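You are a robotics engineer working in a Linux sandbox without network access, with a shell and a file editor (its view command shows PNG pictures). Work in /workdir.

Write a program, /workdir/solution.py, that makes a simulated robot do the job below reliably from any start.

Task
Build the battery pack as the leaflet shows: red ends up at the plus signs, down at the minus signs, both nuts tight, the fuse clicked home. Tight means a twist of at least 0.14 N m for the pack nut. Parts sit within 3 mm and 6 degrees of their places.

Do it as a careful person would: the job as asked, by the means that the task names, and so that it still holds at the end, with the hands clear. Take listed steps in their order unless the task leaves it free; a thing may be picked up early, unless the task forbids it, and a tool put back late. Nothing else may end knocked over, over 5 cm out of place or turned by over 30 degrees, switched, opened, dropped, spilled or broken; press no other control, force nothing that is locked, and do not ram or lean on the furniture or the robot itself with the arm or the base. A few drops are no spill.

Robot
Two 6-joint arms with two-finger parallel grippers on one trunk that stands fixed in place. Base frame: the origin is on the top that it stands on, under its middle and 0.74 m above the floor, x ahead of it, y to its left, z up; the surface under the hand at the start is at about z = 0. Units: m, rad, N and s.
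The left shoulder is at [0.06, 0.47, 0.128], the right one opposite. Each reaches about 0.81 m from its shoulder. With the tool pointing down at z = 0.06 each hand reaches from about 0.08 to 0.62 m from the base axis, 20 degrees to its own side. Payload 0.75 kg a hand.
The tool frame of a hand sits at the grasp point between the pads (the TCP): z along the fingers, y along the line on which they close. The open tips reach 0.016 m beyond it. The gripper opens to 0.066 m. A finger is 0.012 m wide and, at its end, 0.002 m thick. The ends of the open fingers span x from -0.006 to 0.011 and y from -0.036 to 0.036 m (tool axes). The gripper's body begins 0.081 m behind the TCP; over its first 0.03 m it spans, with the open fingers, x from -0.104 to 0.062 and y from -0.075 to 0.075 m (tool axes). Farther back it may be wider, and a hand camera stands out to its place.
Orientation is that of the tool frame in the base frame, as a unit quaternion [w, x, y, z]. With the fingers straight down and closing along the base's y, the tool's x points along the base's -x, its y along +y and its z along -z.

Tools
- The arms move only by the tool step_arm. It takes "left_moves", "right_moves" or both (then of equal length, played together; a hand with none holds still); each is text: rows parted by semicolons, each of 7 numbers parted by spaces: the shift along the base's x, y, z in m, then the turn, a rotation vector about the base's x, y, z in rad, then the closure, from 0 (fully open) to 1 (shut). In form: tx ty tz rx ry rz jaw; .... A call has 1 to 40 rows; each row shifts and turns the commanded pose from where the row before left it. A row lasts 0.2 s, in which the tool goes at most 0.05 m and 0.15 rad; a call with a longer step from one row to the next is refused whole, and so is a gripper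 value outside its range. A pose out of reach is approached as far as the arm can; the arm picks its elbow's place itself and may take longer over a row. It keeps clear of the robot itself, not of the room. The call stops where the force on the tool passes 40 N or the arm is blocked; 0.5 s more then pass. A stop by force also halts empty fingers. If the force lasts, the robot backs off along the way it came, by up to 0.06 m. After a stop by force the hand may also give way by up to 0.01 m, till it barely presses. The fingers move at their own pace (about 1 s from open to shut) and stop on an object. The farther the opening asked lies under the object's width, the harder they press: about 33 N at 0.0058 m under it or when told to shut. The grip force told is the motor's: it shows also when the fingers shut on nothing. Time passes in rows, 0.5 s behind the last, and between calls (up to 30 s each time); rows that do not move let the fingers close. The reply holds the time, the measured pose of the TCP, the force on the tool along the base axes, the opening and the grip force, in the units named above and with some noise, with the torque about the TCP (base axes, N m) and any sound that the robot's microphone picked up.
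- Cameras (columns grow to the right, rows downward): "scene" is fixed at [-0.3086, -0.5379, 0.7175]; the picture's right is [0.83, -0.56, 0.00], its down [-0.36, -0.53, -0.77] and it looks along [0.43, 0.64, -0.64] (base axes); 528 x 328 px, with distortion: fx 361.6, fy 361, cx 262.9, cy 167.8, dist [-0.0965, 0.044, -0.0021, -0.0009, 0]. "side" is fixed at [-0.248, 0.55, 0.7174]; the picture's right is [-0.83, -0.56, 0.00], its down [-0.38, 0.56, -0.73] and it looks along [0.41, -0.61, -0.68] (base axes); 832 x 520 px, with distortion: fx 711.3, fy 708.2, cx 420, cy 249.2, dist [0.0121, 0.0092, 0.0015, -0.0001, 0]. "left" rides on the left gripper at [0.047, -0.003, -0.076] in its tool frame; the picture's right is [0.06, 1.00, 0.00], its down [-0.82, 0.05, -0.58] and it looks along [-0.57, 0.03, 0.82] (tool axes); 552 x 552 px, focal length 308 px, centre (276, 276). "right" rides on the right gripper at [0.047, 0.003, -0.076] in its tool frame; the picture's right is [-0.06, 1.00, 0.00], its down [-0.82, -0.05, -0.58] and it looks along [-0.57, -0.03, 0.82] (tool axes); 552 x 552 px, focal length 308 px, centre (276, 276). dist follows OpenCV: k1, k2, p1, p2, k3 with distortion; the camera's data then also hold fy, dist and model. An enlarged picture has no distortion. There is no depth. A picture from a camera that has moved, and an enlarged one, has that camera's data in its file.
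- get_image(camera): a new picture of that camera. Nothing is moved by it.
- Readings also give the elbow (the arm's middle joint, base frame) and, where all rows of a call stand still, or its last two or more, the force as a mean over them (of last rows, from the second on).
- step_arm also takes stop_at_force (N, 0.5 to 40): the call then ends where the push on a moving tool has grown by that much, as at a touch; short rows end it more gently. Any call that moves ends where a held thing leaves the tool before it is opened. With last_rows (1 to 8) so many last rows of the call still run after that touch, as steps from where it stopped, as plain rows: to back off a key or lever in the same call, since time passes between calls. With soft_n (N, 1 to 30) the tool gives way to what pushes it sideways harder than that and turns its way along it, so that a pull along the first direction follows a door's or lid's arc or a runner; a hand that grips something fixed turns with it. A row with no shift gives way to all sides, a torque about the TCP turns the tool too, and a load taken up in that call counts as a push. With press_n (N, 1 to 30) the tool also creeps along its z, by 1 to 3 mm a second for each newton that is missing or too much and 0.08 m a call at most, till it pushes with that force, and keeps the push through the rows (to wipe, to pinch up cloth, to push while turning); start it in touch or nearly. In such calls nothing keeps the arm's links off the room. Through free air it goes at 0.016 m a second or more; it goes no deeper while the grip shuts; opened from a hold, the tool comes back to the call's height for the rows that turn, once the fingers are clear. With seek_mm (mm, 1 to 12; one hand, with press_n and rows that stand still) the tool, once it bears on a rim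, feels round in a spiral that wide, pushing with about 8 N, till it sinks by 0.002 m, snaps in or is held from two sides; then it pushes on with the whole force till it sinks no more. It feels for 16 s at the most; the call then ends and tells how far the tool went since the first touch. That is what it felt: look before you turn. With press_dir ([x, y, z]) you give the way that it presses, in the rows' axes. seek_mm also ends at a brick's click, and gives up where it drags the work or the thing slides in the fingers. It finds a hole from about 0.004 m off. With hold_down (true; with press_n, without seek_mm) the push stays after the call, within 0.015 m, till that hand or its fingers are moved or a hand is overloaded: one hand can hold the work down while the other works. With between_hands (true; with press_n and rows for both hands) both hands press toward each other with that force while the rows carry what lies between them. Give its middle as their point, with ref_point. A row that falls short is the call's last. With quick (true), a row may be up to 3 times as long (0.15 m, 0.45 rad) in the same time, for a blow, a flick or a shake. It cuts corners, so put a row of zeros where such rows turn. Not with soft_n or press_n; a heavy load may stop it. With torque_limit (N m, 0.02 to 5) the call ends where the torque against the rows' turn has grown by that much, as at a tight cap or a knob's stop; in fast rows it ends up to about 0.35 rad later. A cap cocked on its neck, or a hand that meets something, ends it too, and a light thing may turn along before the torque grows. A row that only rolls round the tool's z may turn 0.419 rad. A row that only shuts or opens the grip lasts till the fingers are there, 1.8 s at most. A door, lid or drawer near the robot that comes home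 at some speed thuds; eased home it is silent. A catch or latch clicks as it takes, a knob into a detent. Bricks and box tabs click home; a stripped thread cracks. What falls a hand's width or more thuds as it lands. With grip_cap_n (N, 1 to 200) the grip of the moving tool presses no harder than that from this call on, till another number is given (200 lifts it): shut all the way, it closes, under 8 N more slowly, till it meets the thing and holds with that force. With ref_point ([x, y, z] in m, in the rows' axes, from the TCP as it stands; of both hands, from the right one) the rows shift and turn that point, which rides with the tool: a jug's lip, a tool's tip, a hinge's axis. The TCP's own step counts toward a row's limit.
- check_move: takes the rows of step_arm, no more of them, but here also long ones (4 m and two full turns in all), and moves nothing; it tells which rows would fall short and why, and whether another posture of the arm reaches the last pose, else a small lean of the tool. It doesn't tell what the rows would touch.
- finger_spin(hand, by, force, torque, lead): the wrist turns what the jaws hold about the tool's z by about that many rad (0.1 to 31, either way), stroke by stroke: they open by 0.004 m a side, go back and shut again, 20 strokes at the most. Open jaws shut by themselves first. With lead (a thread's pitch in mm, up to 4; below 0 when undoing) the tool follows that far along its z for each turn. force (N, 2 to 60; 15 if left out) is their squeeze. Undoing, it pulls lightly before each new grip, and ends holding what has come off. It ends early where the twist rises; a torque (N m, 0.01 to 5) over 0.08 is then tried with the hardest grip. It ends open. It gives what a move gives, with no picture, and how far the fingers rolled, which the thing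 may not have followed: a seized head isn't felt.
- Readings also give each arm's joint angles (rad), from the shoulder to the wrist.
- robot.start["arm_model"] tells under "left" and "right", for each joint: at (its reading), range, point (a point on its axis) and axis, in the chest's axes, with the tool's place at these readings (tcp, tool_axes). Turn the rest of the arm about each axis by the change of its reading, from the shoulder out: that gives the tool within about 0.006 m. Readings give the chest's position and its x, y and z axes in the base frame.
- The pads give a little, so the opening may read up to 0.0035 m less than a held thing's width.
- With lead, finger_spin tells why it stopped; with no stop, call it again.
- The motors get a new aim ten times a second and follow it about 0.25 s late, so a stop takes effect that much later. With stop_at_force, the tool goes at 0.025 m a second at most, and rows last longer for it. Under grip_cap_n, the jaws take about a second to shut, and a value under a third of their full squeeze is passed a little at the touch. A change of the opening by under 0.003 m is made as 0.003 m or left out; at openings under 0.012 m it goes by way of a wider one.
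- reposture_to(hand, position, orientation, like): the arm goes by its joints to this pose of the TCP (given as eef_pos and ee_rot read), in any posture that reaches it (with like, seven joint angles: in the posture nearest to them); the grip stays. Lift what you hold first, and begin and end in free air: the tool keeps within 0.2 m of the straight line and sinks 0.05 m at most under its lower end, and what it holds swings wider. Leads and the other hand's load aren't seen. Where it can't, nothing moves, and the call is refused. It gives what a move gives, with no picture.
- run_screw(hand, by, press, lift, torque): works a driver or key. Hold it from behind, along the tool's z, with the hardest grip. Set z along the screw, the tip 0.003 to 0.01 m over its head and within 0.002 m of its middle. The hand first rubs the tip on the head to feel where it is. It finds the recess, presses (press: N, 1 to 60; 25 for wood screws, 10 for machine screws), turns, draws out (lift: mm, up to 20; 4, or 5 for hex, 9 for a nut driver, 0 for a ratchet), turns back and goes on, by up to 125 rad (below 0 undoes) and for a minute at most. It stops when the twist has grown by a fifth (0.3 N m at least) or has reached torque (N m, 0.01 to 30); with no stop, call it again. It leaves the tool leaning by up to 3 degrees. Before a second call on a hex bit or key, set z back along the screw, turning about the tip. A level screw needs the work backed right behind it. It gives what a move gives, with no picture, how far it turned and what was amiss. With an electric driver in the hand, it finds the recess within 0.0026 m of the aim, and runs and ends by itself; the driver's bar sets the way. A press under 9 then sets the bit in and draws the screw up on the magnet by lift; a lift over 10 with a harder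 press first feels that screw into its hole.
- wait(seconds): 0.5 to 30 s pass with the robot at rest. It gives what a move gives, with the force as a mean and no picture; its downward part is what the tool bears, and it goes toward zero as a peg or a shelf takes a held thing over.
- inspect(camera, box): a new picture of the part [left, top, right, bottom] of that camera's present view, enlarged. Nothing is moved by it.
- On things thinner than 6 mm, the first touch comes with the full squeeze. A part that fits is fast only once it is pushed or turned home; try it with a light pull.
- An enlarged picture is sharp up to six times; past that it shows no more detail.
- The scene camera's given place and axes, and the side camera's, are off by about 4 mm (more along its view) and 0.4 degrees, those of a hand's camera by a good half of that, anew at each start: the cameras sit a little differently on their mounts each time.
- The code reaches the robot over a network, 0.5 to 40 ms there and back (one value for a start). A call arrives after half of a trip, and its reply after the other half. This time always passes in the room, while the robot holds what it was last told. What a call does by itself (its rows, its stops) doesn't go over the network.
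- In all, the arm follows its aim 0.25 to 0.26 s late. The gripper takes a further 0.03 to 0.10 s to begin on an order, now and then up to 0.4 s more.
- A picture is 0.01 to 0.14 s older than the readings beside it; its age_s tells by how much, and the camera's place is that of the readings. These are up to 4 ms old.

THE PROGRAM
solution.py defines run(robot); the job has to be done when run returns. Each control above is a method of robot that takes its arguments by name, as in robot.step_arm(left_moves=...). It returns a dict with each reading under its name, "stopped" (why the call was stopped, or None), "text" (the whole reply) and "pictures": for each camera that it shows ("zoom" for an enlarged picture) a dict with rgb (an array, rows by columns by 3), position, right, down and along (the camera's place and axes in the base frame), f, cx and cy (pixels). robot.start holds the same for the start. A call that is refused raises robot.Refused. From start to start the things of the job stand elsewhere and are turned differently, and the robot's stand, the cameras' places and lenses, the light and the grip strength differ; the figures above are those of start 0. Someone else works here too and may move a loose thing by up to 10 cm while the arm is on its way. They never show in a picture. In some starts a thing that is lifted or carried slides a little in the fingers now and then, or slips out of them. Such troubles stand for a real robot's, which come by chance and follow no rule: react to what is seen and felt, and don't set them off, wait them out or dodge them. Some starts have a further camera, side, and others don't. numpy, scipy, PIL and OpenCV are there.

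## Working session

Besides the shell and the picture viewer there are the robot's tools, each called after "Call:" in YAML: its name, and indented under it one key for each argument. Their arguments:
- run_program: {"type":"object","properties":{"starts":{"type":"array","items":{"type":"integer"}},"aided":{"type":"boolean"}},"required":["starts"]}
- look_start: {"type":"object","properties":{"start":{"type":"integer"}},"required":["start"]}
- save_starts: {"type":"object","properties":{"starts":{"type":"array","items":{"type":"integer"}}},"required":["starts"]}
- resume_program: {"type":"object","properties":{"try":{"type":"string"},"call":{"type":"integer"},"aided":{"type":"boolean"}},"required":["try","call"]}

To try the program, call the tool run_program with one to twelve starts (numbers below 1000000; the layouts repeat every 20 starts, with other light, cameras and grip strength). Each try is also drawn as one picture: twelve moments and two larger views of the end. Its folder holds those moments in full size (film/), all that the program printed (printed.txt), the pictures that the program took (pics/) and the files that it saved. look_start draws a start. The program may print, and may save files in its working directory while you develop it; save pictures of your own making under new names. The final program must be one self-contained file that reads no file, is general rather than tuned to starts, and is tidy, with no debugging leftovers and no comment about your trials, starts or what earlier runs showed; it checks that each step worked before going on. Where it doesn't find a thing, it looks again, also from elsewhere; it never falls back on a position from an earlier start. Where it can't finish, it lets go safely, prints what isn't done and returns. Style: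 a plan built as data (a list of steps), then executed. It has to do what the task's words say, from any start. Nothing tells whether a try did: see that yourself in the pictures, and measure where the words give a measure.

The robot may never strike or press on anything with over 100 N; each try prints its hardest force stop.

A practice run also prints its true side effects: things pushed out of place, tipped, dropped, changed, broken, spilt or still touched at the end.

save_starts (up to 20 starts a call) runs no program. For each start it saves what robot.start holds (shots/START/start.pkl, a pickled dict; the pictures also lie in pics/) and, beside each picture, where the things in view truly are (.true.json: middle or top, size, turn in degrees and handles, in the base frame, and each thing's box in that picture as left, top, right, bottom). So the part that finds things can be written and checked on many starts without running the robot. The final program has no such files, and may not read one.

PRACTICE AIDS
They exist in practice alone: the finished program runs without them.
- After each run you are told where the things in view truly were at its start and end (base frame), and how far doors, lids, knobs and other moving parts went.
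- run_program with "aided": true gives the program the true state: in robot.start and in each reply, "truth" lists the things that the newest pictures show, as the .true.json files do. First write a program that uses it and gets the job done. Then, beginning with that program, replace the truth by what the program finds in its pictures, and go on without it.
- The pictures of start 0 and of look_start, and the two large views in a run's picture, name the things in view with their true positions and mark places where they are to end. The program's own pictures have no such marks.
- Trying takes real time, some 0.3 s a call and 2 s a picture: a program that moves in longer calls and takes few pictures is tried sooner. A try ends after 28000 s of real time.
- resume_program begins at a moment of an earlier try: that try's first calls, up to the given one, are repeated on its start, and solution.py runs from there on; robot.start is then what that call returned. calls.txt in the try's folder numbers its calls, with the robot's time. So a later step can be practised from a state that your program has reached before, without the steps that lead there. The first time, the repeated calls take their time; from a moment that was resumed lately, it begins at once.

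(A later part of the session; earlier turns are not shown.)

```bash
cd /workdir/dev/src; cat e_arm.py f_parts.py g_scene.py
```

```text
# ---------------------------------------------------------------- moving the arms

FAST, STEADY, SLOW = (0.036, 0.13), (0.016, 0.08), (0.004, 0.03)
JOINT_SCATTER = np.array([0.07, 0.12, 0.12, 0.1, 0.13, 0.12]) * DEG
STILL = np.array([0.015, 0.02, 0.03, 0.04, 0.04, 0.08]) * DEG


class Trouble(Exception):
    """Something did not go as planned."""


class Arm:
    """One arm. Its joints stick within a band round their aim, so each aim leads the joint by half that band."""

    def __init__(self, robot, side):
        self.side, self.chain = side, Chain(side)
        self.offsets, self.mount, self.jaw = np.zeros(6), MOUNTS[side], 0.0
        self.load, self.grasp, self.grip = None, None, np.eye(4)
        lens = robot.start["pictures"][side]
        self.focus, self.centre, self.size = lens["f"], (lens["cx"], lens["cy"]), np.array(lens["rgb"].shape[1::-1])
        self.note(robot.start)
        self.resync()

    def note(self, reply):
        w, x, y, z = reply[self.side + "_ee_rot"]
        told = pose(reply[self.side + "_eef_pos"], Rotation.from_quat([x, y, z, w]).as_matrix())
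        q = np.array(reply[self.side + "_joint angles"])[JOINTS]
        trust = np.repeat([10.0, 0.7], 3)
        slopes = trust[:, None] * self.chain.jacobian(q)
        self.read = q + np.linalg.solve(slopes.T @ slopes + np.eye(6),
                                        slopes.T @ (trust * gap_between(self.chain.tool(q), told)))
        self.width = reply[self.side + "_gripper_width"]
        if self.load:
            self.load.pose = self.tool @ self.grip

    def resync(self):
        """Take it that the aim is where the arm stands, as it is after a call that the robot steered itself."""
        self.aimed, self.aim, self.bias = self.read.copy(), self.chain.tool(self.read), np.zeros(6)

    @property
    def joints(self):
        return self.read + self.offsets

    @property
    def tool(self):
        return self.chain.tool(self.joints)

    @property
    def camera(self):
        return self.tool @ self.mount

    def outlook(self, tool, cover):
        """A blank picture from this hand's camera at a tool pose, which tells what would be in sight."""
        blank = dict(rgb=np.zeros((*self.size[::-1], 1)), f=self.focus, cx=self.centre[0], cy=self.centre[1])
        return View(blank, tool @ self.mount, [(Hand.at(self.width).cover, tool), *cover])

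    def band(self, q):
        span = norm(self.chain.frames(q)[1][3, :2] - self.chain.shoulder[:2])
        return np.array([0.13, 0.45 + 1.35 * span, 0.45, 0.18, 0.22, 0.18]) * DEG

    def line(self, goal, start=None):
        """Joint angles along the straight way to a pose, or None where it is out of reach."""
        path = [self.joints if start is None else start]
        here = self.chain.tool(path[0])
        way = gap_between(here, goal)
        count = int(max(norm(way[:3]) / 0.01, norm(way[3:]) / 0.08)) + 1
        for share in np.arange(1, count + 1) / count:
            q = self.chain.solve(between(here, goal, share))
            if q is None or np.abs(q - path[-1]).max() > 0.6:
                return None
            path.append(q)
        return path

    def sweep(self, goal, start=None):
        """Joint angles along the way to other joint angles."""
        start = self.joints if start is None else start
        return list(np.linspace(start, goal, int(np.abs(goal - start).max() / 0.05) + 2))

    def aims_for(self, path, pace):
        """One aim for each row, easing in and out, and the way in which each joint moves last."""
        path, tools = np.array(path), [self.chain.tool(q) for q in path]
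        steps = [gap_between(a, b) for a, b in zip(tools, tools[1:])]
        rows = np.r_[0, np.cumsum([max(norm(s[:3]) / pace[0], norm(s[3:]) / pace[1], 1e-9) for s in steps])]
        speeds = np.r_[0.5, np.ones(int(np.ceil(rows[-1] - 1.2))), 0.5, 0.2] if rows[-1] > 0.7 else np.array([2.0, 1.0])
        marks = np.r_[0, np.cumsum(speeds)] * rows[-1] / speeds.sum()
        stops = np.stack([np.interp(marks, rows, column) for column in path.T], axis=1)
        ways = np.sign(np.diff(stops, axis=0)) * (np.ptp(stops, axis=0) > STILL)
        return [q - self.offsets + self.bias + way * self.band(q) for q, way in zip(stops[1:], ways)], ways[-1]

    def rows_for(self, aims):
        rows = []
        for q in aims:
            goal = self.chain.tool(q)
            way = gap_between(self.aim, goal)
            for left in range(int(max(norm(way[:3]) / 0.048, norm(way[3:]) / 0.145)) + 1, 0, -1):
                step = np.round(gap_between(self.aim, goal) / left, 4)
                self.aim = pose(self.aim[:3, 3] + step[:3], rot(step[3:]) @ self.aim[:3, :3])
                rows.append(step)
            self.aimed = q
        return rows

    def learn(self, before, ways):
        """Move the middle of each joint's band to fit how far the joint now lies behind its aim."""
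        lag, band = self.aimed - self.read, self.band(self.joints)
        moved = ways * (self.read - before)
        gain = np.where(moved > 3 * DEG, 0.9, np.where(moved > 0.05 * DEG, 0.6, 0.0))
        self.bias += gain * (lag - ways * band - self.bias)
        self.bias = np.clip(self.bias, lag - 1.15 * band, lag + 1.15 * band)

    def correction(self, goal, point, slack):
        """The step of as few joints as will bring a point of the tool to its place, the tool nearly to its pose."""
        error = gap_between(self.tool @ pose(point), goal @ pose(point)) / slack
        slopes = self.chain.jacobian(self.joints, point) / slack[:, None]
        best = (np.inf, None)
        for used in map(np.array, itertools.product((0.0, 1.0), repeat=6)):
            some = slopes * used
            step = np.linalg.solve(some.T @ some + 25 * np.eye(6), some.T @ error)
            cost = np.sum((error - some @ step) ** 2) + 0.4 * np.sum((some * JOINT_SCATTER) ** 2)
            best = min(best, (cost, step), key=lambda pair: pair[0])
        return best[1]


class Body:
    """Both arms, and the calls that move them."""

    def __init__(self, robot):
        self.robot, self.reply = robot, robot.start
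        self.left, self.right = self.arms = Arm(robot, "left"), Arm(robot, "right")

    def other(self, arm):
        return self.right if arm is self.left else self.left

    def call(self, control, **arguments):
        try:
            self.reply = getattr(self.robot, control)(**arguments)
        except self.robot.Refused as refusal:
            raise Trouble(f"{control} was refused: {refusal}") from refusal
        for arm in self.arms:
            arm.note(self.reply)
        return self.reply

    def play(self, rows, **options):
        """Play rows (by arm) together; tells why they were stopped, if they were."""
        count = max(len(some) for some in rows.values())
        for first in range(0, count, 40):
            texts = {}
            for arm, some in rows.items():
                some = (list(some) + [np.zeros(6)] * count)[first:min(count, first + 40)]
                texts[arm.side + "_moves"] = ";".join(" ".join(f"{x:.4f}" for x in (*row, arm.jaw)) for row in some)
            reply = self.call("step_arm", **texts, **options)
            if reply["stopped"] or "out of reach" in reply["text"]:
                for arm in rows:
                    arm.resync()
                return reply["stopped"] or "out of reach"
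        return None

    def follow(self, routes, pace=FAST, free=True):
        """Move arms along routes (paths of joint angles, one after another); free: they touch nothing at the end."""
        rows, ends = {}, {}
        for arm, route in routes.items():
            plans = [arm.aims_for(path, pace) for path in route]
            rows[arm] = arm.rows_for([aim for aims, _ in plans for aim in aims])
            ends[arm] = route[-1][0] - arm.offsets, plans[-1][1]
        stopped = self.play(rows)
        if stopped:
            raise Trouble(f"a move was stopped: {stopped}")
        for arm in routes if free else ():
            arm.learn(*ends[arm])

    def straight(self, arm, goal, pace=STEADY, free=True):
        path = arm.line(goal)
        if path is None:
            raise Trouble(f"the {arm.side} arm does not reach")
        self.follow({arm: [path]}, pace, free)

    def settle(self, arm, goal, point=(0, 0, 0), within=(0.5, 0.5, 1.5), turn=(0.6, 0.6, 0.6), tries=5):
        """Correct the pose in free air till a point of the tool is within so many mm, and the tool within degrees."""
        slack = np.r_[np.array(within) * MM, np.array(turn) * DEG]
        for _ in range(tries):
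            if norm(gap_between(arm.tool @ pose(point), goal @ pose(point)) / slack) < 1.25:
                break
            self.follow({arm: [[arm.joints, arm.joints + arm.correction(goal, point, slack)]]}, STEADY)
            trace("settle", gap_between(arm.tool @ pose(point), goal @ pose(point)) * np.repeat([1e3, 57.3], 3))  #dev

    def set_jaw(self, arm, width, **options):
        arm.jaw = float(np.clip(1 - width / OPENING, 0, 1))
        self.play({arm: [np.zeros(6)]}, **options)

    def view(self, arm, points=None):
        """A picture from a hand's camera, enlarged to hold the given points."""
        box = None
        if points is not None:
            local = apply(inv(arm.camera), points)
            depth = np.maximum(local[:, 2:], 0.01)
            pixels = np.clip(arm.centre + arm.focus * local[:, :2] / depth, 0, arm.size)
            least = max(arm.size.min() / 4, 0.085 * arm.focus / depth.mean())
            side = int(min(max(1.15 * np.ptp(pixels, axis=0).max() + 20, least), arm.size.min()))
            corner = np.clip((pixels.min(0) + pixels.max(0) - side) / 2, 0, arm.size - side).astype(int)
            if side < 0.85 * arm.size.min():
                box = [int(x) for x in (*corner, *(corner + side))]
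        if box:
            picture = self.robot.inspect(camera=arm.side, box=box)["pictures"]["zoom"]
        else:
            picture = self.robot.get_image(camera=arm.side)["pictures"][arm.side]
        return View(picture, arm.camera, [(Hand.at(each.width).cover if each is arm else Hand.at(each.width).shape,
                                           each.tool) for each in self.arms])


class Calibration:
    """Finds the arms' joint offsets and camera mounts from sightings of the fingers and of one standing thing."""

    SPREAD = np.r_[np.tile(np.r_[np.array([0.7, 0.7, 0.7, 4, 4, 4]) * DEG, [2.5 * MM] * 3, [0.25 * DEG] * 3], 2), 1, 1, 1]
    FLOOR = np.diag(np.square([0.15 * MM] * 3 + [0.12 * DEG] * 3))

    def __init__(self, arms):
        self.arms, self.fingers, self.sightings = arms, [], []
        self.values = np.zeros(27)

    @property
    def thing(self):
        return flat(*self.values[24:26], 0, self.values[26])

    def weight(self, found):
        return np.linalg.inv(4 * np.linalg.inv(found.information + 1e-3 * np.eye(6)) + self.FLOOR)

    def has_fingers(self, arm):
        return any(sighting[0] is arm for sighting in self.fingers)

    def add_fingers(self, arm, view, found):
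        self.fingers.append((arm, None, inv(view.camera) @ found.pose, self.weight(found)))

    def add(self, arm, view, found):
        if not self.sightings:
            self.values[24:] = *found.pose[:2, 3], yaw_of(found.pose)
        self.sightings.append((arm, arm.read, inv(view.camera) @ found.pose, self.weight(found)))

    def solve(self):
        """Fit all sightings and set the arms; tells the worst misfit, in standard deviations."""
        for turn in range(10):
            prior = np.r_[self.values[:24], 0, 0, 0]
            stiffness, pull, worst = np.diag(self.SPREAD ** -2), -prior / self.SPREAD ** 2, 0
            for arm, read, seen, weight in self.fingers + self.sightings:
                first, slopes = 12 * self.arms.index(arm), np.zeros((6, 27))
                expected = inv(MOUNTS[arm.side] @ nudge(self.values[first + 6:first + 12]))
                if read is not None:
                    tool, points, axes = arm.chain.frames(read + self.values[first:first + 6])
                    expected = expected @ inv(tool) @ self.thing
                    slopes[:, first:first + 6] = -twists(self.thing, points, axes)
                    slopes[:3, 24:26], slopes[5, 26] = self.thing[:2, :3].T, 1
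                slopes[:, first + 6:first + 12] = -carried(expected)
                error = six_of(inv(expected) @ seen)
                worst = max(worst, np.sqrt(error @ weight @ error))
                weight = weight / (1 + (error @ weight @ error) / 9 * (turn > 3))
                stiffness += slopes.T @ weight @ slopes
                pull += slopes.T @ weight @ error
            self.values += np.linalg.solve(stiffness, pull)
        for arm, values in zip(self.arms, self.values[:24].reshape(2, 12)):
            arm.offsets, arm.mount = values[:6].copy(), MOUNTS[arm.side] @ nudge(values[6:])
        return worst
# ---------------------------------------------------------------- the parts (mm, each in its own frame)

SOCKETS = [(x, y) for y in (12, -12) for x in (0, -24, 24)]
POSTS = [(-52, 0), (52, 0)]
ON_SIDE, ON_FACE, OVER = rot(90 * DEG * EY), rot(90 * DEG * EX), rot(180 * DEG * EX)

# Colours as ranges of hue (degrees) with the least saturation.
HUES = {"red": (-22, 14, 0.3), "orange": (14, 38, 0.3), "yellow": (36, 64, 0.3), "green": (105, 165, 0.42),
        "blue": (203, 250, 0.38)}


def is_plus(x, y):
    return (x == 0) == (y > 0)


def holder_shape():
    pieces = [box((-62, 62), (-30, 30), (0, 6.5), DARK, crease=LIGHT)]
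    for x, y in SOCKETS:
        paint = RED_RIM if is_plus(x, y) else BLUE_RIM
        pieces += [Rod(x, y, (6, 26.8), 12.1), disc(x, y, 28, 12.1, paint, 3), disc(x, y, 26.9, 9.25, minus(paint), 3)]
    for x, y in POSTS:
        pieces += [Rod(x, y, (20, 73), 3.45, ANY, (), 3), Rod(x, y, (76, 92.3), 2.5, ANY, (1,), 1)]
    return Shape(*pieces, box((-36, 36), (-26, -24), (6, 26)), box((-36, 36), (24, 26), (6, 26)))


def cell_shape():
    return Shape(Rod(0, 0, (-32.5, 9.6), 9, GREEN, (0,)), Rod(0, 0, (9.6, 31.1), 9, RED, (1,)), band(9.6, 9, RED),
                 disc(0, 0, 32, 6.83, minus(RED)))


def plate_shape():
    strips = [patch((x - 5.2, x + 5.2), (-18.2, 18.2), 0.2, NOT_BLUE) for x in (-24, 0, 24)]
    dots = [disc(x, y, 0.4, 2.84, YELLOW) for x, y in SOCKETS]
    holes = [disc(x, y, 0, 2.8, NOT_BLUE, 1) for x, y in POSTS]
    return Shape(box((-62, 62), (-27, 27), (-3.2, 0), BLUE), box((-36, 36), (-24, 24), (-9.5, -3.2)), *strips, *dots, *holes)


def board_shape():
    chips = [box((x - 5, x + 5), (y - 4, y + 4), (0, 2), NOT_GREEN, 2) for x in (-29, 29) for y in (-11, 11)]
    holes = [disc(x, y, 0, 2.97, ANY, 1) for x, y in POSTS]
    return Shape(box((-62, 62), (-21, 21), (-1.5, 0), GREEN), box((-11.55, 11.55), (-13.65, -4.35), (0, 9), NOT_GREEN, 2),
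                 box((-7.5, 7.5), (9, 17), (0, 9), YELLOW, 2), *chips, *holes)


def nut_shape():
    return Shape(Rod(0, 0, (-10.1, 0), 9.8, RED, gap=1.5), Rod(0, 0, (-13, -10.1), 6), disc(0, 0, 0, 2.76, (-1, 0.3, 0.3), 0.8))


def fuse_shape():
    return Shape(bevelled((-9.55, 9.55), (-2.5, 2.5), (-12, 0), 0.75, ORANGE, 1), box((-7.5, 7.5), (-0.4, 0.4), (-20, -12)))


def tray_shape(x, y, *fittings):
    rims = [box(xs, ys, (0, 9)) for side in (-1, 1)
            for xs, ys in (((side * x, side * (x - 3)), (-y, y)), ((-x, x), (side * y, side * (y - 3))))]
    return Shape(box((-x, x), (-y, y), (0, 4)), *rims, *fittings, patch((-x, x), (-y, y), 9.2, WHITE, 6))


def leaflet_shape():
    face = [(0, -210, 0), (178, -210, 256), (178, 210, 256), (0, 210, 0)]
    return Shape(Solid(face + [(193, -210, 0), (193, 210, 0)]), polygon(np.array(face) - (0.5, 0, 0), WHITE, 10))


def lying(z, matrix=np.eye(3), turns=1, arc=360, middle=0):
    """The poses in which a thing rests at a height (mm), at so many turns about the vertical."""
    yaws = middle + arc * ((np.arange(turns) + 0.5) / turns - 0.5)
    return [pose((0, 0, z * MM), rot(yaw * DEG * EZ) @ matrix) for yaw in yaws]


class Grasp:
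    """A way to hold a thing: the fingers pass point going along approach, by depth, and close on width (all mm)."""

    def __init__(self, point, approach, closing, depth, width, gap, middle=PAD_MIDDLE / MM, cost=0.0):
        across = np.cross(closing, approach)
        self.pose = pose((np.array(point) + approach * (depth - TIP / MM) - across * middle) * MM,
                         np.c_[across, closing, approach])
        self.depth, self.width, self.cost = depth * MM, width * MM, cost
        self.opening = min(OPENING, (width + 2 * gap) * MM)


def around(count):
    return [rot(2 * np.pi * k / count * EZ) for k in range(count)]


def cell_grasps():
    ends = [Grasp((0, 0, 32.5 * end), -end * EZ, spin @ EY, 13, 18, 5, 2) for end in (1, -1) for spin in around(24)]
    sides = [Grasp((0, 0, along), spin @ about_y(lean * DEG) @ EX, way * spin @ EY, 6, 18, 6, cost=2 + abs(lean) / 30)
             for spin in around(12) for way in (1, -1) for along, lean in ((-12, 0), (12, 0), (-16, -30), (16, 30))]
    return ends + sides


def grasps_across(points, depth, width, gap):
    """From above, closing along y, either way round; the first point is the best."""
    return [Grasp(point, -EZ, way * EY, depth, width, gap, cost=0.3 * bool(rank))
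            for rank, point in enumerate(points) for way in (1, -1)]


class Kind:
    """What a kind of thing looks like, how it lies and how it is held.

    It is sought where its colours show at mark, within reach of that, in each of its rests; it may be rise higher or
    lower than such a rest and lean by so many degrees. Turned about its z by a turn over folds it is the same.
    """

    def __init__(self, name, shape, rests, count=1, colours="", mark=(0, 0, 0), reach=0, rise=1.0, lean=0.2, folds=1,
                 grasps=()):
        self.name, self.shape, self.rests, self.count, self.colours = name, shape, rests, count, colours.split()
        self.mark, self.reach, self.spread = np.array(mark) * MM, reach * MM, (30, 30, rise, lean, lean, 20)
        self.turns, self.grasps = [pose(matrix=spin) for spin in around(folds)], grasps
        self.skin = shape.skin(4 * MM) if grasps else None

    def joined(self, part, T):
        """This kind with a part fixed to it; a wide part, which covers it, is from then on what it is found by."""
        whole, wide = copy.copy(self), part.shape.radius > 0.05
        whole.shape = Shape(*self.shape.pieces, Placed(part.shape, T, wide))
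        if wide:
            whole.colours, whole.mark, whole.reach = part.colours, apply(T, part.mark), part.reach
        return whole


LEAFLET = Kind("leaflet", leaflet_shape(), [lying(0, turns=9, arc=36)])
CELL_TRAY = Kind("cell tray", tray_shape(80, 85, *(Rod(x, y, (4, 18), 12.5) for x in (-35, 35) for y in (-50, 0, 50))),
                 [lying(0, turns=15, arc=75)])
LID_TRAY = Kind("lid tray", tray_shape(105, 90, box((-79, -69), (-62, -38), (4, 12)),
                                       *(box((-28, 3), (y - 2.5, y + 2.5), (4, 16)) for y in (-35, 35))),
                [lying(0, turns=15, arc=75)])
HOLDER = Kind("holder", holder_shape(), [lying(0, turns=36)], 1, "red blue", (0, 0, 25), 30, 0.7,
              grasps=[Grasp((way * x, 0, 26), -EZ, way * EY, 12, 52, 7, cost=cost)
                      for way in (1, -1) for x, cost in ((18, 0), (-24, 0.5))])
CELL = Kind("cell", cell_shape(), [lying(35), lying(11, ON_SIDE, 24)], 6, "red", (0, 0, 25), 12, 2.5, 3, 24, cell_grasps())
PLATE = Kind("plate", plate_shape(), [lying(14, turns=24, arc=180)], 1, "blue", (0, 0, 0), 40, 2.5, 3, 2,
             grasps_across([(x, 0, 0) for x in (0, -20, 20)], 6.5, 54, 6))
BOARD = Kind("board", board_shape(), [lying(14, turns=36)], 1, "yellow", (0, 13, 7), 8, 5, 8,
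             grasps=grasps_across([(0, 1.7, 9)], 7, 30.7, 5))
NUT = Kind("nut", nut_shape(), [lying(16)], 2, "red", (0, 0, -3), 8, 2.5, 12, 24,
           [Grasp((0, 0, 0), -EZ, spin @ EY, 8, 20, 4, 0) for spin in around(24)])
FUSE = Kind("fuse", fuse_shape(), [lying(24, turns=18, arc=180)], 1, "orange", (0, 0, -3), 6, 1, 1.5, 2,
            grasps_across([(0, 0, 0)], 8, 5, 5))
WHITE_THINGS, LOOSE = (LEAFLET, LID_TRAY, CELL_TRAY), (CELL, BOARD, PLATE, NUT, FUSE)
FIXTURES = Shape(Rod(0, 0, (0, 45), 58), Rod(0, 0, (45, 115), 42),
                 Solid([(x + dx, dy, z) for x, z in ((0, 110), (-300, 500)) for dx in (-30, 30) for dy in (-25, 25)]),
                 *(Rod(60, y, zs, radius) for y in (-470, 470) for zs, radius in (((0, 15), 108), ((15, 190), 70))))
# ---------------------------------------------------------------- finding the things

SEEN = 0.5


class Thing:
    """A thing, where it was last seen (pose), and whether it is still taken to be there (sure)."""

    def __init__(self, kind):
        self.kind, self.pose, self.sure = kind, None, False

    def __str__(self):
        return self.kind.name

    @property
    def shape(self):
        return self.kind.shape

    @property
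    def corners(self):
        return apply(self.pose, self.shape.corners)


def on_table(points):
    return (np.abs(points[..., 1]) < 0.55) & (points[..., 0] > -0.25) & (points[..., 0] < 0.62)


def spots(view, kind):
    """Where on the table the kind's colours show together, the largest patches first (pixels)."""
    hue, saturation, value = cv2.split(cv2.cvtColor(view.blurred(0.6) / 255, cv2.COLOR_RGB2HSV))
    size = kind.reach * view.scale(view.on_level(view.centre * (1, 0.5), 0))
    masks = [((hue - first) % 360 < last - first) & (saturation > least) & (value > 0.12)
             for first, last, least in map(HUES.get, kind.colours)]
    mass = np.min([cv2.GaussianBlur(mask.astype(np.float32), (0, 0), max(0.4 * size, 1.0)) for mask in masks], axis=0)
    peaks = np.argwhere((mass >= cv2.dilate(mass, np.ones((5, 5)))) & (mass > 0.2 / len(masks) ** 2))
    peaks = peaks[np.argsort(-mass[tuple(peaks.T)])][:, ::-1].astype(float)
    places = view.on_level(peaks, apply(kind.rests[0][0], kind.mark)[2] if kind.reach > 0.02 else 0.01)
    chosen = []
    for pixel in peaks[view.shows(places) & on_table(places)]:
        if all(norm(pixel - other) > size for other in chosen):
            chosen.append(pixel)
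    return chosen


def refine(view, shape, guesses, reach, spread, axes=np.eye(3)):
    """The best fit of a shape that lies within reach of one of the guessed poses, square to the axes' z."""
    fits = []
    for T in snap(view, shape, guesses, reach, axes[:, 2])[:2]:
        wide = np.clip(0.003 * view.scale(T[:3, 3]), 4, 14)
        fits.append((fit(view, shape, T, spread, reaches=(*np.geomspace(wide, 2, 5), 2), axes=axes), T))
    found, T = max(fits, key=lambda pair: pair[0].merit, default=(Fit(guesses[0]), None))
    if min(spread[3:5]) >= 4 and found.share > 0.2:
        found = polish(view, shape, found, spread, T, [spread[3] * share for share in (1.0, 0.45, 0.2)])
    return found


def identify(view, kind, pixel, spread):
    """The best fit of a kind of thing whose colours show at this pixel."""
    fits = []
    for rest in kind.rests:
        marks = [apply(T, kind.mark) for T in rest]
        guesses = [shifted(T, view.on_level(pixel, mark[2]) - mark) for T, mark in zip(rest, marks)]
        fits.append(refine(view, kind.shape, guesses, kind.reach, spread))
    return best_of(fits)


def find_white(views, kind):
    """The best fit of a large white thing, tried where the table looks whitest."""
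    fits = []
    grid = np.array([(x, y, 0) for x in np.arange(0.05, 0.6, 0.03) for y in np.arange(-0.36, 0.37, 0.03)])
    for view in views:
        if kind is LEAFLET:
            places = [(x, y, 0) for x in np.arange(0.25, 0.56, 0.075) for y in np.arange(-0.2, 0.21, 0.1)]
        else:
            whiteness = view.sample(view.project(grid)[None], 18.0)[0] @ WHITE
            places = [grid[np.argmax(whiteness * view.shows(grid))]]
        guesses = [shifted(T, place) for place in places for T in kind.rests[0][1::3]]
        guesses = [T for T in guesses if view.exposure(kind.shape, T) > 0.3]
        for T in snap(view, kind.shape, guesses, 0.07)[:2] if guesses else ():
            turned = [T @ flat(0, 0, 0, turn * DEG) for turn in range(-8, 9, 2)]
            fits.append(refine(view, kind.shape, turned, 0.015, kind.spread))
    return max(fits, key=lambda found: found.share * np.sqrt(found.count), default=Fit(np.eye(4)))


class Scene:
    """What is known of the things on the table; anything unknown lies below floor."""

    def __init__(self):
        self.things = [Thing(kind) for kind in (*WHITE_THINGS, HOLDER, *LOOSE) for _ in range(kind.count)]
        self.holder, self.floor = self.all(HOLDER)[0], 0.1

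    def all(self, kind):
        return [thing for thing in self.things if thing.kind is kind]

    def found(self, kind):
        return [thing for thing in self.all(kind) if thing.sure]

    def cover(self, *without):
        return [(FIXTURES, np.eye(4))] + [(thing.shape, thing.pose) for thing in self.things if thing.sure
                                          and thing not in without and thing.kind not in (CELL_TRAY, LID_TRAY)]

    def distance(self, points, without=()):
        """How far each point is from the table and the things on it."""
        distance = np.minimum(points[:, 2] - self.floor, FIXTURES.distance(points))
        for thing in self.things:
            if thing not in without and thing.pose is not None:
                distance = np.minimum(distance, thing.shape.distance(apply(inv(thing.pose), points)))
        return distance

    def find_white_things(self, views):
        for kind in WHITE_THINGS:
            cover = [(thing.shape, thing.pose) for thing in self.things if thing.sure and thing.kind is not kind]
            found, (thing,) = find_white([view.behind(cover) for view in views], kind), self.all(kind)
            trace("  white", kind.name, found.share, found.count, found.pose[:3, 3] / MM, yaw_of(found.pose) / DEG)  #dev
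            if found.merit > SEEN:
                thing.pose, thing.sure = found.pose, True

    def search(self, view, kind, spread=None):
        """Look for missing things of a kind wherever its colours show and no known thing accounts for that."""
        tried = []
        while len(tried) < 2 * kind.count + 3:
            missing, free = [thing for thing in self.all(kind) if not thing.sure], view.behind(self.cover())
            fresh = [pixel for pixel in spots(free, kind) if all(norm(pixel - old) > 2 for old in tried)] if missing else []
            if not fresh:
                return
            tried.append(fresh[0])
            found = identify(free, kind, fresh[0], spread or kind.spread)
            trace("  try", kind.name, fresh[0], found.share, found.count, found.pose[:3, 3] / MM, found.pose[2, 2])  #dev
            if found.merit > SEEN and found.count > 25:
                thing = min(missing, key=lambda one: 0.1 if one.pose is None else norm((one.pose - found.pose)[:3, 3]))
                thing.pose, thing.sure = found.pose, True
```

```bash
cd /workdir/dev/src; cat h_work.py i_hands.py j_job.py; cat ../v.py
```

```text
# ---------------------------------------------------------------- travelling and looking

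STAND_OFF = 0.04
TRAVEL_ROOM = 0.006
# Places to look from, for the left hand (the right one's are mirrored): position, yaw and pitch in degrees.
OVERVIEWS = [((0.25, 0.18, 0.3), 0, 0), ((0.07, 0.18, 0.3), 0, 0)]
SIDE_VIEWS = [((0.16, 0.27, 0.2), -70, 10), ((0.3, 0.27, 0.22), -110, 10), ((0.2, 0.04, 0.22), 60, 0),
              ((0.1, 0.1, 0.24), -130, 0), ((0.3, 0.36, 0.25), 0, 0), ((0.0, 0.22, 0.25), -150, 0)]
HOLDER_VIEWS = [((0.0, 0.12, 0.155), -90, 34), ((0.03, 0.07, 0.16), -126, 0), ((-0.06, 0.04, 0.16), -23, 0)]


def backed(T, distance):
    return T @ pose((0, 0, -distance))


def raised(T, height):
    return shifted(T, height * EZ)


def level(T):
    return flat(*T[:2, 3], 0, yaw_of(T))


def looking(arm, position, yaw, pitch, origin=(0, 0, 0)):
    """A tool pose with the fingers down, leaning forward by pitch, mirrored for the right hand."""
    sign = arm.chain.sign
    return pose(np.array(position) * (1, sign, 1) + origin,
                about_z(sign * yaw * DEG) @ about_y(-pitch * DEG) @ fingers_down(0))


class Traveller(Body):
    """The robot with what it knows of the table: it finds clear ways and looks for things."""

    def __init__(self, robot):
        super().__init__(robot)
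        self.scene = Scene()
        self.holder = self.scene.holder

    def room(self, arm, tool, width, without=(), load=None, apart=None):
        """The spare room round a hand at a tool pose, and round a load given as (thing, grip).

        apart is the other hand as (tool pose, width); without it that hand is taken to be out of the way.
        """
        hand = Hand.at(width)
        points, needs = hand.skin, hand.room
        if load:
            points = np.vstack([points, apply(load[1], load[0].kind.skin)])
            needs, without = np.r_[needs, np.zeros(len(load[0].kind.skin))], (*without, load[0])
        points = apply(tool, points)
        distance = self.scene.distance(points, without)
        if apart:
            distance = np.minimum(distance, Hand.at(apart[1]).shape.distance(apply(inv(apart[0]), points)))
        return float(np.min(distance - needs))

    def room_at(self, arm, q, width):
        other, load = self.other(arm), (arm.load, arm.grip) if arm.load else None
        return self.room(arm, arm.chain.tool(q), width, load=load, apart=(other.tool, other.width))

    def routes(self, arm, goal):
        """Ways to some joint angles: direct, by way of higher places, and by way of the arm's resting place."""
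        yield [arm.sweep(goal)]
        here, there = arm.tool, arm.chain.tool(goal)
        for by_rest, height in itertools.product((0, 1), (0.1, 0.14, 0.18, 0.23, 0.3)):
            up = arm.line(raised(here, max(0.0, height - here[2, 3])))
            down = arm.line(raised(there, max(0.0, height - there[2, 3])), goal)
            if up and down:
                stops = [up[-1], *[self.resting(arm)] * by_rest, down[-1]]
                paths = [up, *(arm.sweep(b, a) for a, b in zip(stops, stops[1:])), down[::-1]]
                yield [path for path in paths if np.abs(path[-1] - path[0]).max() > 0.004] or paths

    def travel(self, arm, goal, opening=None, make_way=True):
        """Take a hand to a pose by a clear way, its empty fingers going to an opening; the other hand makes way."""
        q = arm.chain.solve(goal)
        if q is None:
            raise Trouble(f"the {arm.side} arm does not reach")
        other, width = self.other(arm), max(arm.width, opening or 0)
        if make_way and (norm((other.tool - goal)[:2, 3]) < 0.25 or other.tool[1, 3] * other.chain.sign < 0.08):
            self.rest(other)
        enough = min(TRAVEL_ROOM, *(self.room_at(arm, end, width) - 0.001 for end in (arm.joints, q)))
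        for route in self.routes(arm, q):
            if all(self.room_at(arm, stop, width) >= enough for path in route for stop in path[1:]):
                if opening:
                    arm.jaw = 1 - opening / OPENING
                return self.follow({arm: route})
        raise Trouble(f"no way is clear for the {arm.side} hand")

    def resting(self, arm):
        return arm.chain.solve(looking(arm, (0.15, 0.26, 0.24), -40, 0))

    def rest(self, arm):
        if np.abs(arm.joints - self.resting(arm)).max() > 0.1:
            self.travel(arm, arm.chain.tool(self.resting(arm)), make_way=False)

    def tour(self, places, arms):
        """Pictures from each place that an arm can get to."""
        for place, arm in itertools.product(places, arms):
            try:
                self.travel(arm, looking(arm, *place), None if arm.load else OPENING)
            except Trouble:
                continue
            yield arm, self.view(arm)

    def sight_fingers(self, calibration, arm, view):
        edges, bare, along = finger_edges(arm.width), copy.copy(view), view.camera[:3, 2]
        bare.cover = []
        guesses = snap(bare, edges, [shifted(arm.tool, along * depth * MM) for depth in (-6, -3, 0, 3, 6)], 0.008, along)
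        found = best_of(fit(bare, edges, T, (4, 4, 4, 0.3, 0.3, 0.3), arm.tool) for T in guesses)
        keep("fingers", bare, [(edges, found.pose)])  #dev
        if found.share > 0.8:
            calibration.add_fingers(arm, view, found)

    def calibrate(self):
        """Find the arms' true joint angles and cameras from pictures of their fingers and of the holder."""
        calibration, holder, rough = Calibration(self.arms), self.holder, (30, 30, 20, 4, 4, 20)
        holder.sure = False
        for arm, view in self.tour(OVERVIEWS + SIDE_VIEWS, self.arms):
            if not calibration.has_fingers(arm):
                self.sight_fingers(calibration, arm, view)
            self.scene.search(view, HOLDER, rough)
            if holder.sure and all(map(calibration.has_fingers, self.arms)):
                break
        else:
            raise Trouble("the holder or the fingers are not seen")
        holder.pose, misfit = level(holder.pose), np.inf
        for arm in self.arms:
            reach = 0.05
            for place in HOLDER_VIEWS:
                self.travel(arm, looking(arm, *place, origin=holder.pose[:3, 3]))
                view = self.view(arm, np.vstack([holder.corners + step * reach for step in (EX + EY, -EX - EY, EX - EY, EY - EX)]))
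                found = refine(view, holder.shape, [holder.pose @ flat(0, 0, 0, turn * DEG) for turn in range(-8, 9, 4)], reach, rough)
                keep("calibrate", view, [(holder.shape, found.pose)])  #dev
                if found.merit < 0.55:
                    raise Trouble("the holder is not where it was")
                calibration.add(arm, view, found)
                misfit, holder.pose, reach = calibration.solve(), calibration.thing, 0.02
                trace("  calibrate", arm.side, found.share, found.count, "misfit", misfit, arm.offsets / DEG, holder.pose[:2, 3] / MM)  #dev
        if misfit > 6:
            raise Trouble("the pictures of the holder disagree")

    def survey(self, *wanted):
        """Find all things anew; look on from other places while one of the wanted kinds is not found."""
        scene, held = self.scene, [arm.load for arm in self.arms]
        for thing in scene.things:
            thing.sure = thing in held or (thing.sure and thing.kind in WHITE_THINGS)
        views = [view for _, view in self.tour(OVERVIEWS, self.arms)]
        if not all(map(scene.found, WHITE_THINGS)):
            scene.find_white_things(views)
        others = self.tour(SIDE_VIEWS, self.arms[::-1])
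        while views:
            for kind, view in itertools.product((self.holder.kind, *LOOSE), views):
                scene.search(view, kind)
            for view in views:  #dev
                keep("survey", view, [(t.shape, t.pose) for t in scene.things if t.sure])  #dev
            lacking = [kind for kind in wanted if len(scene.found(kind)) < len(scene.all(kind))]
            views = [view for _, view in itertools.islice(others, 1 if lacking or not self.holder.sure else 0)]
        if not self.holder.sure or not scene.found(LEAFLET):
            raise Trouble("the holder or the leaflet is not seen")
        scene.floor = 0.0

    def sight(self, arm, thing, view=None, reach=0.008, spread=None):
        """Measure from near by where a thing lies."""
        kind, last = thing.kind, level(thing.pose) if thing is self.holder else thing.pose
        view = view or self.view(arm, thing.corners)
        view = view.behind(self.scene.cover(thing))
        guesses = [pose(last[:3, 3], about_z(turn * DEG) @ last[:3, :3]) for turn in (0, -3, 3, -7, 7)]
        found = refine(view, kind.shape, guesses, reach, spread or kind.spread)
        trace("  sight", str(thing), found.share, found.count, "moved", gap_between(thing.pose, found.pose) * np.repeat([1e3, 57.3], 3), found.pose[:3, 3] / MM)  #dev
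        keep("sight " + str(thing), view, [(kind.shape, found.pose)])  #dev
        thing.sure = found.merit > 0.4
        if not thing.sure:
            raise Trouble(f"the {thing} is not where it was")
        thing.pose = found.pose
        return found

    def sight_load(self, arm, view=None):
        """Measure how a thing sits in the fingers."""
        thing, tool = arm.load, arm.tool
        view = view or self.view(arm, thing.corners)
        pinch = tool @ pose((0, 0, TIP - arm.grasp.depth / 2))
        for reach, turns in ((0.002, (0,)), (0.012, range(-30, 31, 5))):
            guesses = [pinch @ pose(matrix=about_y(turn * DEG)) @ inv(pinch) @ thing.pose for turn in turns]
            found = refine(view, thing.shape, guesses, reach, (2, 2, 0.5, 1.5, 1, 3), tool[:3, [2, 0, 1]])
            if found.merit > 0.55:
                break
        trace("  in hand", str(thing), found.share, found.count, "off", (np.kron(np.eye(2), tool[:3, :3].T) @ gap_between(thing.pose, found.pose)) * np.repeat([1e3, 57.3], 3), arm.width)  #dev
        keep("in hand " + str(thing), view, [(thing.shape, found.pose)])  #dev
        if found.merit < 0.35:
            raise Trouble(f"the {thing} is not seen in the fingers")
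        thing.pose, arm.grip = found.pose, inv(tool) @ found.pose
# ---------------------------------------------------------------- picking up, handing over and setting down

class Seat:
    """Where a part goes in the holder's frame (mm): its pose, how far it slides in, and how far it may fall."""

    def __init__(self, kind, position, matrix=np.eye(3), depth=0.0, drops=(0,)):
        self.kind, self.pose = kind, pose(np.array(position) * MM, matrix)
        self.depth, self.drops = depth * MM, [drop * MM for drop in drops]


class Handler(Traveller):
    """The robot as it takes hold of things and brings them to their seats."""

    def released(self, grasp):
        return min(OPENING, grasp.width + 0.005)

    def placements(self, arm, thing, grasp, grip, seat):
        """The ways to seat a thing that is held like this: (cost, turn about the seat's axis, drop), the best first."""
        ways = []
        for turn in thing.kind.turns:
            tool = level(self.holder.pose) @ seat.pose @ turn @ inv(grip)
            qs = [arm.chain.solve(raised(tool, rise)) for rise in (0, seat.depth + 0.03)] if tool[2, 2] < -0.85 else [None]
            if any(q is None for q in qs):
                continue
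            for drop in seat.drops:
                room = self.room(arm, raised(tool, drop), self.released(grasp), [thing])
                if room > -0.001:
                    cost = arm.chain.strain(qs[1]) + 0.2 * abs(qs[1][5]) + drop / 0.004 + max(0.0, 1 - room / 0.002)
                    ways.append((cost, turn, drop))
                    break
        return sorted(ways, key=lambda way: way[0])

    def picks(self, things):
        """The ways to pick up one of these things: (cost, thing, arm, grasp), the best first."""
        ways = []
        for thing, arm in itertools.product(things, self.arms):
            for grasp in thing.kind.grasps:
                tool = thing.pose @ grasp.pose
                qs = [arm.chain.solve(backed(tool, back)) for back in (0, STAND_OFF)] if tool[2, 2] < -0.7 else [None]
                if any(q is None for q in qs):
                    continue
                room = min(self.room(arm, backed(tool, back), grasp.opening, [thing]) for back in (0, 0.02))
                if room > -0.0015:
                    cost = grasp.cost + arm.chain.strain(qs[1]) + 0.2 * abs(qs[1][5]) + 2 * max(0.0, 1 - room / 0.003)
                    ways.append((cost + 2 * (1 + tool[2, 2]), thing, arm, grasp))
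        return sorted(ways, key=lambda way: way[0])

    def meetings(self, giver, thing, grip, seat):
        """The ways to pass a thing to the other hand for seating: (cost, giver's tool, taker's grasp), the best first."""
        taker, ways = self.other(giver), []
        at_seat = self.holder.pose @ seat.pose
        grasps = [grasp for grasp in thing.kind.grasps if (at_seat @ grasp.pose)[2, 2] < -0.97]
        for grasp in grasps[::max(1, len(grasps) // 8)]:
            apart = apply(grip @ grasp.pose, Hand.at(grasp.opening).skin)
            if Hand.at(grasp.opening).shape.distance(apart).min() < 0.0005:
                continue
            for x, z, heading, pitch, roll in itertools.product((0.13, 0.19, 0.25), (0.17, 0.21), (-90, -65, -115),
                                                                (90, 60, 45), range(0, 360, 45)):
                tool = looking(taker, (x, 0.02, z), heading, pitch) @ flat(0, 0, 0, roll * DEG)
                offered = tool @ inv(grasp.pose) @ inv(grip)
                mine = giver.chain.solve(offered)
                theirs = None if mine is None else taker.chain.solve(backed(tool, STAND_OFF / 2))
                if theirs is not None:
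                    cost = giver.chain.strain(mine) + taker.chain.strain(theirs) + 5 * z + grasp.cost \
                        + 0.12 * np.sum(np.abs(np.r_[mine[[3, 5]], theirs[[3, 5]]]))
                    ways.append((cost, offered, grasp, tool))
        for cost, offered, grasp, tool in sorted(ways, key=lambda way: way[0])[:200]:
            if all(arm.chain.solve(backed(T, back)) is not None
                   and self.room(arm, backed(T, back), grasp.opening, [thing]) > TRAVEL_ROOM
                   for arm, T in ((giver, offered), (taker, tool)) for back in (0, STAND_OFF)) \
                    and self.placements(taker, thing, grasp, inv(grasp.pose), seat):
                yield cost, offered, grasp

    def close_on(self, arm, thing, grasp):
        """From its stand-off, look at a thing, move in and shut the fingers on it."""
        other = self.other(arm)
        for _ in range(3):
            before = thing.pose
            self.sight(arm, thing, spread=(5, 5, 5, 3, 3, 3) if other.load is thing else None)
            if norm(gap_between(before @ grasp.pose, thing.pose @ grasp.pose)[:3]) < 0.006:
                break
            self.straight(arm, backed(thing.pose @ grasp.pose, STAND_OFF))
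        goal = thing.pose @ grasp.pose
        self.straight(arm, backed(goal, grasp.depth + 0.005))
        self.settle(arm, backed(goal, grasp.depth + 0.005), (0, 0, TIP), (1.2, 1.2, 1.5), (1.2, 1.2, 1.5), 3)
        self.straight(arm, goal, SLOW, free=False)
        self.settle(arm, goal, (0, 0, TIP), (1.0, 1.0, 1.0), (1.0, 1.0, 1.5), 2)
        self.set_jaw(arm, 0)
        trace("  closed on", str(thing), arm.side, arm.width, gap_between(arm.tool, goal) * np.repeat([1e3, 57.3], 3))  #dev
        if not self.holds(arm, grasp):
            self.set_jaw(arm, grasp.opening)
            self.straight(arm, backed(arm.tool, STAND_OFF))
            thing.sure = other.load is thing
            raise Trouble(f"the fingers missed the {thing}")
        arm.load, arm.grasp, arm.grip = thing, grasp, inv(arm.tool) @ thing.pose
        arm.grip[1, 3] = inv(grasp.pose)[1, 3]

    def holds(self, arm, grasp):
        return -0.004 < arm.width - grasp.width < 0.002

    def let_go(self, arm, opening):
        arm.load = None
        self.set_jaw(arm, opening)

    def pick(self, thing, arm, grasp):
        trace("pick", str(thing), arm.side, thing.pose[:3, 3] / MM, "yaw", yaw_of(thing.pose @ grasp.pose) / DEG)  #dev
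        self.travel(arm, backed(thing.pose @ grasp.pose, STAND_OFF), grasp.opening)
        self.close_on(arm, thing, grasp)
        self.straight(arm, raised(arm.tool, 0.03))
        if not self.holds(arm, grasp):
            raise Trouble(f"the {thing} slipped out")

    def hand_over(self, giver, seat):
        taker, thing = self.other(giver), giver.load
        _, offered, grasp = next(self.meetings(giver, thing, giver.grip, seat), (None, None, None))
        if grasp is None:
            raise Trouble(f"the {thing} cannot be handed over")
        trace("hand over", offered[:3, 3] / MM, offered[:3, 2], giver.chain.solve(offered) / DEG, taker.chain.solve(offered @ giver.grip @ grasp.pose) / DEG)  #dev
        self.travel(giver, offered)
        self.travel(taker, backed(thing.pose @ grasp.pose, STAND_OFF), grasp.opening, make_way=False)
        self.close_on(taker, thing, grasp)
        self.let_go(giver, giver.grasp.opening)
        self.straight(giver, backed(giver.tool, STAND_OFF))
        return taker

    def fetch(self, seat):
        """Get a part for a seat into a hand that can put it there."""
        arm = next((arm for arm in self.arms if arm.load), None)
        if arm is None:
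            if not self.scene.found(seat.kind):
                self.survey(seat.kind)
            picks = self.picks(self.scene.found(seat.kind))
            picks.sort(key=lambda way: way[0] + 10 * norm((way[1].pose - self.holder.pose)[:2, 3]))
            tried = {}
            for way in picks:
                _, thing, arm, grasp = way
                key = (arm, round((seat.pose @ grasp.pose)[2, 2], 1), grasp if len(thing.kind.turns) < 3 else None)
                if key not in tried:
                    tried[key] = way, bool(self.placements(arm, thing, grasp, inv(grasp.pose), seat))
            direct = (way for way, seats in tried.values() if seats)
            passed = (way for way in picks[:6] if any(self.meetings(way[2], way[1], inv(way[3].pose), seat)))
            _, thing, arm, grasp = next(itertools.chain(direct, passed), (None,) * 4)
            if thing is None:
                raise Trouble(f"no {seat.kind.name} can be picked up")
            self.pick(thing, arm, grasp)
        if not self.placements(arm, arm.load, arm.grasp, arm.grip, seat):
            arm = self.hand_over(arm, seat)
        return arm

    def free_spots(self, thing):
        """Poses on the bare table in which a thing has room all round."""
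        rest = thing.kind.rests[0][0]
        rest = raised(rest, -apply(rest, thing.shape.corners)[:, 2].min())
        for x, y, yaw in itertools.product(np.arange(-0.04, 0.45, 0.02), np.arange(-0.36, 0.37, 0.02), range(0, 360, 30)):
            yield flat(x, y, 0, yaw * DEG) @ rest

    def set_down(self, arm, T):
        """Put the load down at a pose on the table."""
        thing = arm.load
        self.travel(arm, raised(T @ inv(arm.grip), 0.025))
        self.straight(arm, raised(T @ inv(arm.grip), -0.002), SLOW, free=False)
        self.let_go(arm, arm.grasp.opening)
        thing.pose = T
        self.straight(arm, raised(arm.tool, STAND_OFF + 0.01))
        self.sight(arm, thing)

    def line_up(self, arm, seat):
        """Bring the load over its seat, and measure the holder and the grip; tells the seated tool pose and the drop."""
        thing, holder = arm.load, self.holder
        _, turn, _ = self.placements(arm, thing, arm.grasp, arm.grip, seat)[0]
        over = raised(holder.pose @ seat.pose @ turn @ inv(arm.grip), seat.depth + 0.022)
        views = []
        for x, y, z in itertools.product((0, 0.03, -0.03), (0, 0.035, -0.035, 0.07, -0.07), (0, 0.03)):
            tool = over @ pose((x, y, -z))
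            if arm.chain.solve(tool) is not None and self.room(arm, tool, arm.width, load=(thing, arm.grip)) > TRAVEL_ROOM:
                view = arm.outlook(tool, [(thing.shape, tool @ arm.grip)])
                views.append((view.exposure(holder.shape, holder.pose) - 2.5 * norm((x, y, z)), tool))
        self.travel(arm, max(views, key=lambda pair: pair[0], default=(0, over))[1])
        self.sight_load(arm)
        self.sight(arm, holder)
        ways = self.placements(arm, thing, arm.grasp, arm.grip, seat)
        if not ways:
            raise Trouble(f"the {thing} sits badly in the fingers")
        _, turn, drop = min(ways, key=lambda way: way[0] + 3 * norm(rotvec((way[1] @ inv(turn))[:3, :3])))
        return holder.pose @ seat.pose @ turn @ inv(arm.grip), drop

    def enter(self, arm, goal, depth, inward=0.005):
        """Come down to where the load begins to slide in, depth above goal, and a little into it; tells if it went."""
        lead = apply(inv(goal), np.r_[apply(goal, arm.grip[:3, 3])[:2], apply(goal @ arm.grip, arm.load.shape.corners)[:, 2].min()])
        self.straight(arm, raised(goal, depth + 0.012))
        self.straight(arm, raised(goal, depth + 0.004), SLOW)
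        self.settle(arm, raised(goal, depth + 0.004), lead, (0.4, 0.4, 1.5), (0.6, 0.6, 0.4))
        trace("  over", gap_between(arm.tool @ pose(lead), raised(goal, depth + 0.004) @ pose(lead)) * np.repeat([1e3, 57.3], 3))  #dev
        self.straight(arm, raised(goal, depth - inward), SLOW, free=False)
        trace("  entered", gap_between(arm.tool @ pose(lead), raised(goal, depth - inward) @ pose(lead)) * np.repeat([1e3, 57.3], 3))  #dev
        return arm.tool[2, 3] < goal[2, 3] + depth - inward + 0.0025

    def slide_in(self, seat):
        """Bring a part, slide it into its seat, let go and see that it sits."""
        arm = self.fetch(seat)
        thing = arm.load
        for _ in range(4):
            goal, drop = self.line_up(arm, seat)
            if self.enter(arm, goal, seat.depth):
                self.straight(arm, raised(goal, drop), SLOW, free=False)
                trace("  down", drop, gap_between(arm.tool, raised(goal, drop)) * np.repeat([1e3, 57.3], 3))  #dev
                if arm.tool[2, 3] < goal[2, 3] + seat.depth / 2:
                    break
            keep("stuck", self.view(arm), [])  #dev
            self.straight(arm, raised(goal, seat.depth + 0.015))
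        else:
            raise Trouble(f"the {thing} does not go in")
        self.let_go(arm, self.released(arm.grasp))
        self.straight(arm, raised(arm.tool, seat.depth + 0.025))
        self.set_jaw(arm, OPENING)
        thing.pose = goal @ arm.grip
        view = self.view(arm, np.vstack([self.holder.corners, thing.corners]))
        self.sight(arm, self.holder, view)
        self.sight(arm, thing, view, spread=(2, 2, 8, 2, 2, 2))
        trace("  seated", six_of(inv(seat.pose) @ inv(self.holder.pose) @ thing.pose) * np.repeat([1e3, 57.3], 3))  #dev
        self.holder.kind = self.holder.kind.joined(thing.kind, seat.pose)
        self.scene.things.remove(thing)
# ---------------------------------------------------------------- the job

CELL_SEATS = [Seat(CELL, (x, y, 39), np.eye(3) if is_plus(x, y) else OVER, 21.5, (0, 3, 6)) for x, y in SOCKETS]
PLATE_SEAT = Seat(PLATE, (0, 0, 75), depth=21.5)
BOARD_SEAT = Seat(BOARD, (0, 0, 79), depth=17)


class Job(Handler):
    """The steps of the leaflet."""

    def prepare(self):
        self.survey(CELL, PLATE, BOARD, FUSE)

    def awkwardness(self, T):
        """How far the holder's posts would be beyond where both arms work well."""
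        posts = apply(T, [(x * MM, y * MM, 0) for x, y in POSTS])
        spans = [norm((post - arm.chain.shoulder)[:2]) for post in posts for arm in self.arms]
        return max(0.0, max(spans) - 0.53)

    def place_holder(self):
        """Set the holder where both hands reach all of it."""
        holder = self.holder
        if self.awkwardness(holder.pose) == 0:
            return
        spots = [flat(x, y, 0, yaw_of(holder.pose) + turn * DEG) for x in np.arange(0.13, 0.32, 0.01)
                 for y in np.arange(-0.05, 0.05, 0.01) for turn in range(-90, 91, 15)]
        spots.sort(key=lambda T: 10 * self.awkwardness(T) + norm(gap_between(holder.pose, T) * (1, 1, 1, 0, 0, 0.06)))
        picks = self.picks([holder])
        for T in spots:
            if self.scene.distance(apply(raised(T, 0.005), HOLDER.skin) , [holder]).min() < 0.004:
                continue
            for _, _, arm, grasp in picks:
                if arm.chain.solve(T @ grasp.pose) is not None and self.room(arm, T @ grasp.pose, grasp.opening, [holder]) > 0:
                    trace("holder to", T[:2, 3] / MM, yaw_of(T) / DEG, "from", holder.pose[:2, 3] / MM, yaw_of(holder.pose) / DEG)  #dev
                    self.pick(holder, arm, grasp)
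                    return self.set_down(arm, T)
        raise Trouble("there is no room for the holder")

    def finish(self):
        for arm in self.arms:
            self.rest(arm)


PLAN = [("calibrate the arms", Job.calibrate), ("find the parts", Job.prepare), ("set the holder", Job.place_holder),
        *[("put in a cell", Job.slide_in, seat) for seat in CELL_SEATS],
        ("put on the contact plate", Job.slide_in, PLATE_SEAT), ("put on the board", Job.slide_in, BOARD_SEAT),
        ("take the hands away", Job.finish)]


def run(robot):
    job, first = resumed(robot)  #dev
    for number, (words, step, *details) in list(enumerate(PLAN))[first:LAST]:
        checkpoint(job, number, words)  #dev
        try:
            step(job, *details)
        except Trouble as trouble:
            print(f"Could not {words}: {trouble}.")
            return
    checkpoint(job, number + 1, "end")  #dev
# usage: v.py run [label-regex|n-range] [cols] [w]   -> t.png
import sys,re,pickle,glob,cv2,numpy as np
run=glob.glob('/workdir/runs/'+sys.argv[1]+'*')[0]; L=pickle.load(open(run+'/log.pkl','rb'))['views']
sel=sys.argv[2] if len(sys.argv)>2 else '.'; cols=int(sys.argv[3]) if len(sys.argv)>3 else 4; w=int(sys.argv[4]) if len(sys.argv)>4 else 440
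m=re.fullmatch(r'(\d+)-(\d+)',sel)
L=[v for v in L if (int(m[1])<=v['n']<=int(m[2]) if m else str(v['n']) in sel.split(',') if re.fullmatch(r'[\d,]+',sel) else re.search(sel,v['label']))][:cols*5]
out=[]
for v in L:
    im=cv2.imdecode(np.frombuffer(v['rgb'],np.uint8),1); k=w/max(im.shape[:2]); im=cv2.resize(im,None,fx=k,fy=k,interpolation=cv2.INTER_AREA if k<1 else cv2.INTER_CUBIC)
    for T,(P,px,n,f) in v['items']:
        for p,ff in zip(px,f): cv2.circle(im,tuple(((p+.5)*k*16-8).astype(int)),14,(0,255,255) if abs(ff)<1 else (255,0,255),-1,cv2.LINE_AA,4)
    o=np.zeros((w,w,3),np.uint8); o[:im.shape[0],:im.shape[1]]=im[:w,:w]
    for c,t in(((0,0,0),3),((0,255,255),1)): cv2.putText(o,f"{v['n']} {v['label']}",(3,14),0,.5,c,t)
    out.append(o)
while len(out)%cols: out.append(np.zeros((w,w,3),np.uint8))
cv2.imwrite('/workdir/dev/t.png',np.vstack([np.hstack(out[i:i+cols]) for i in range(0,len(out),cols)]))
```

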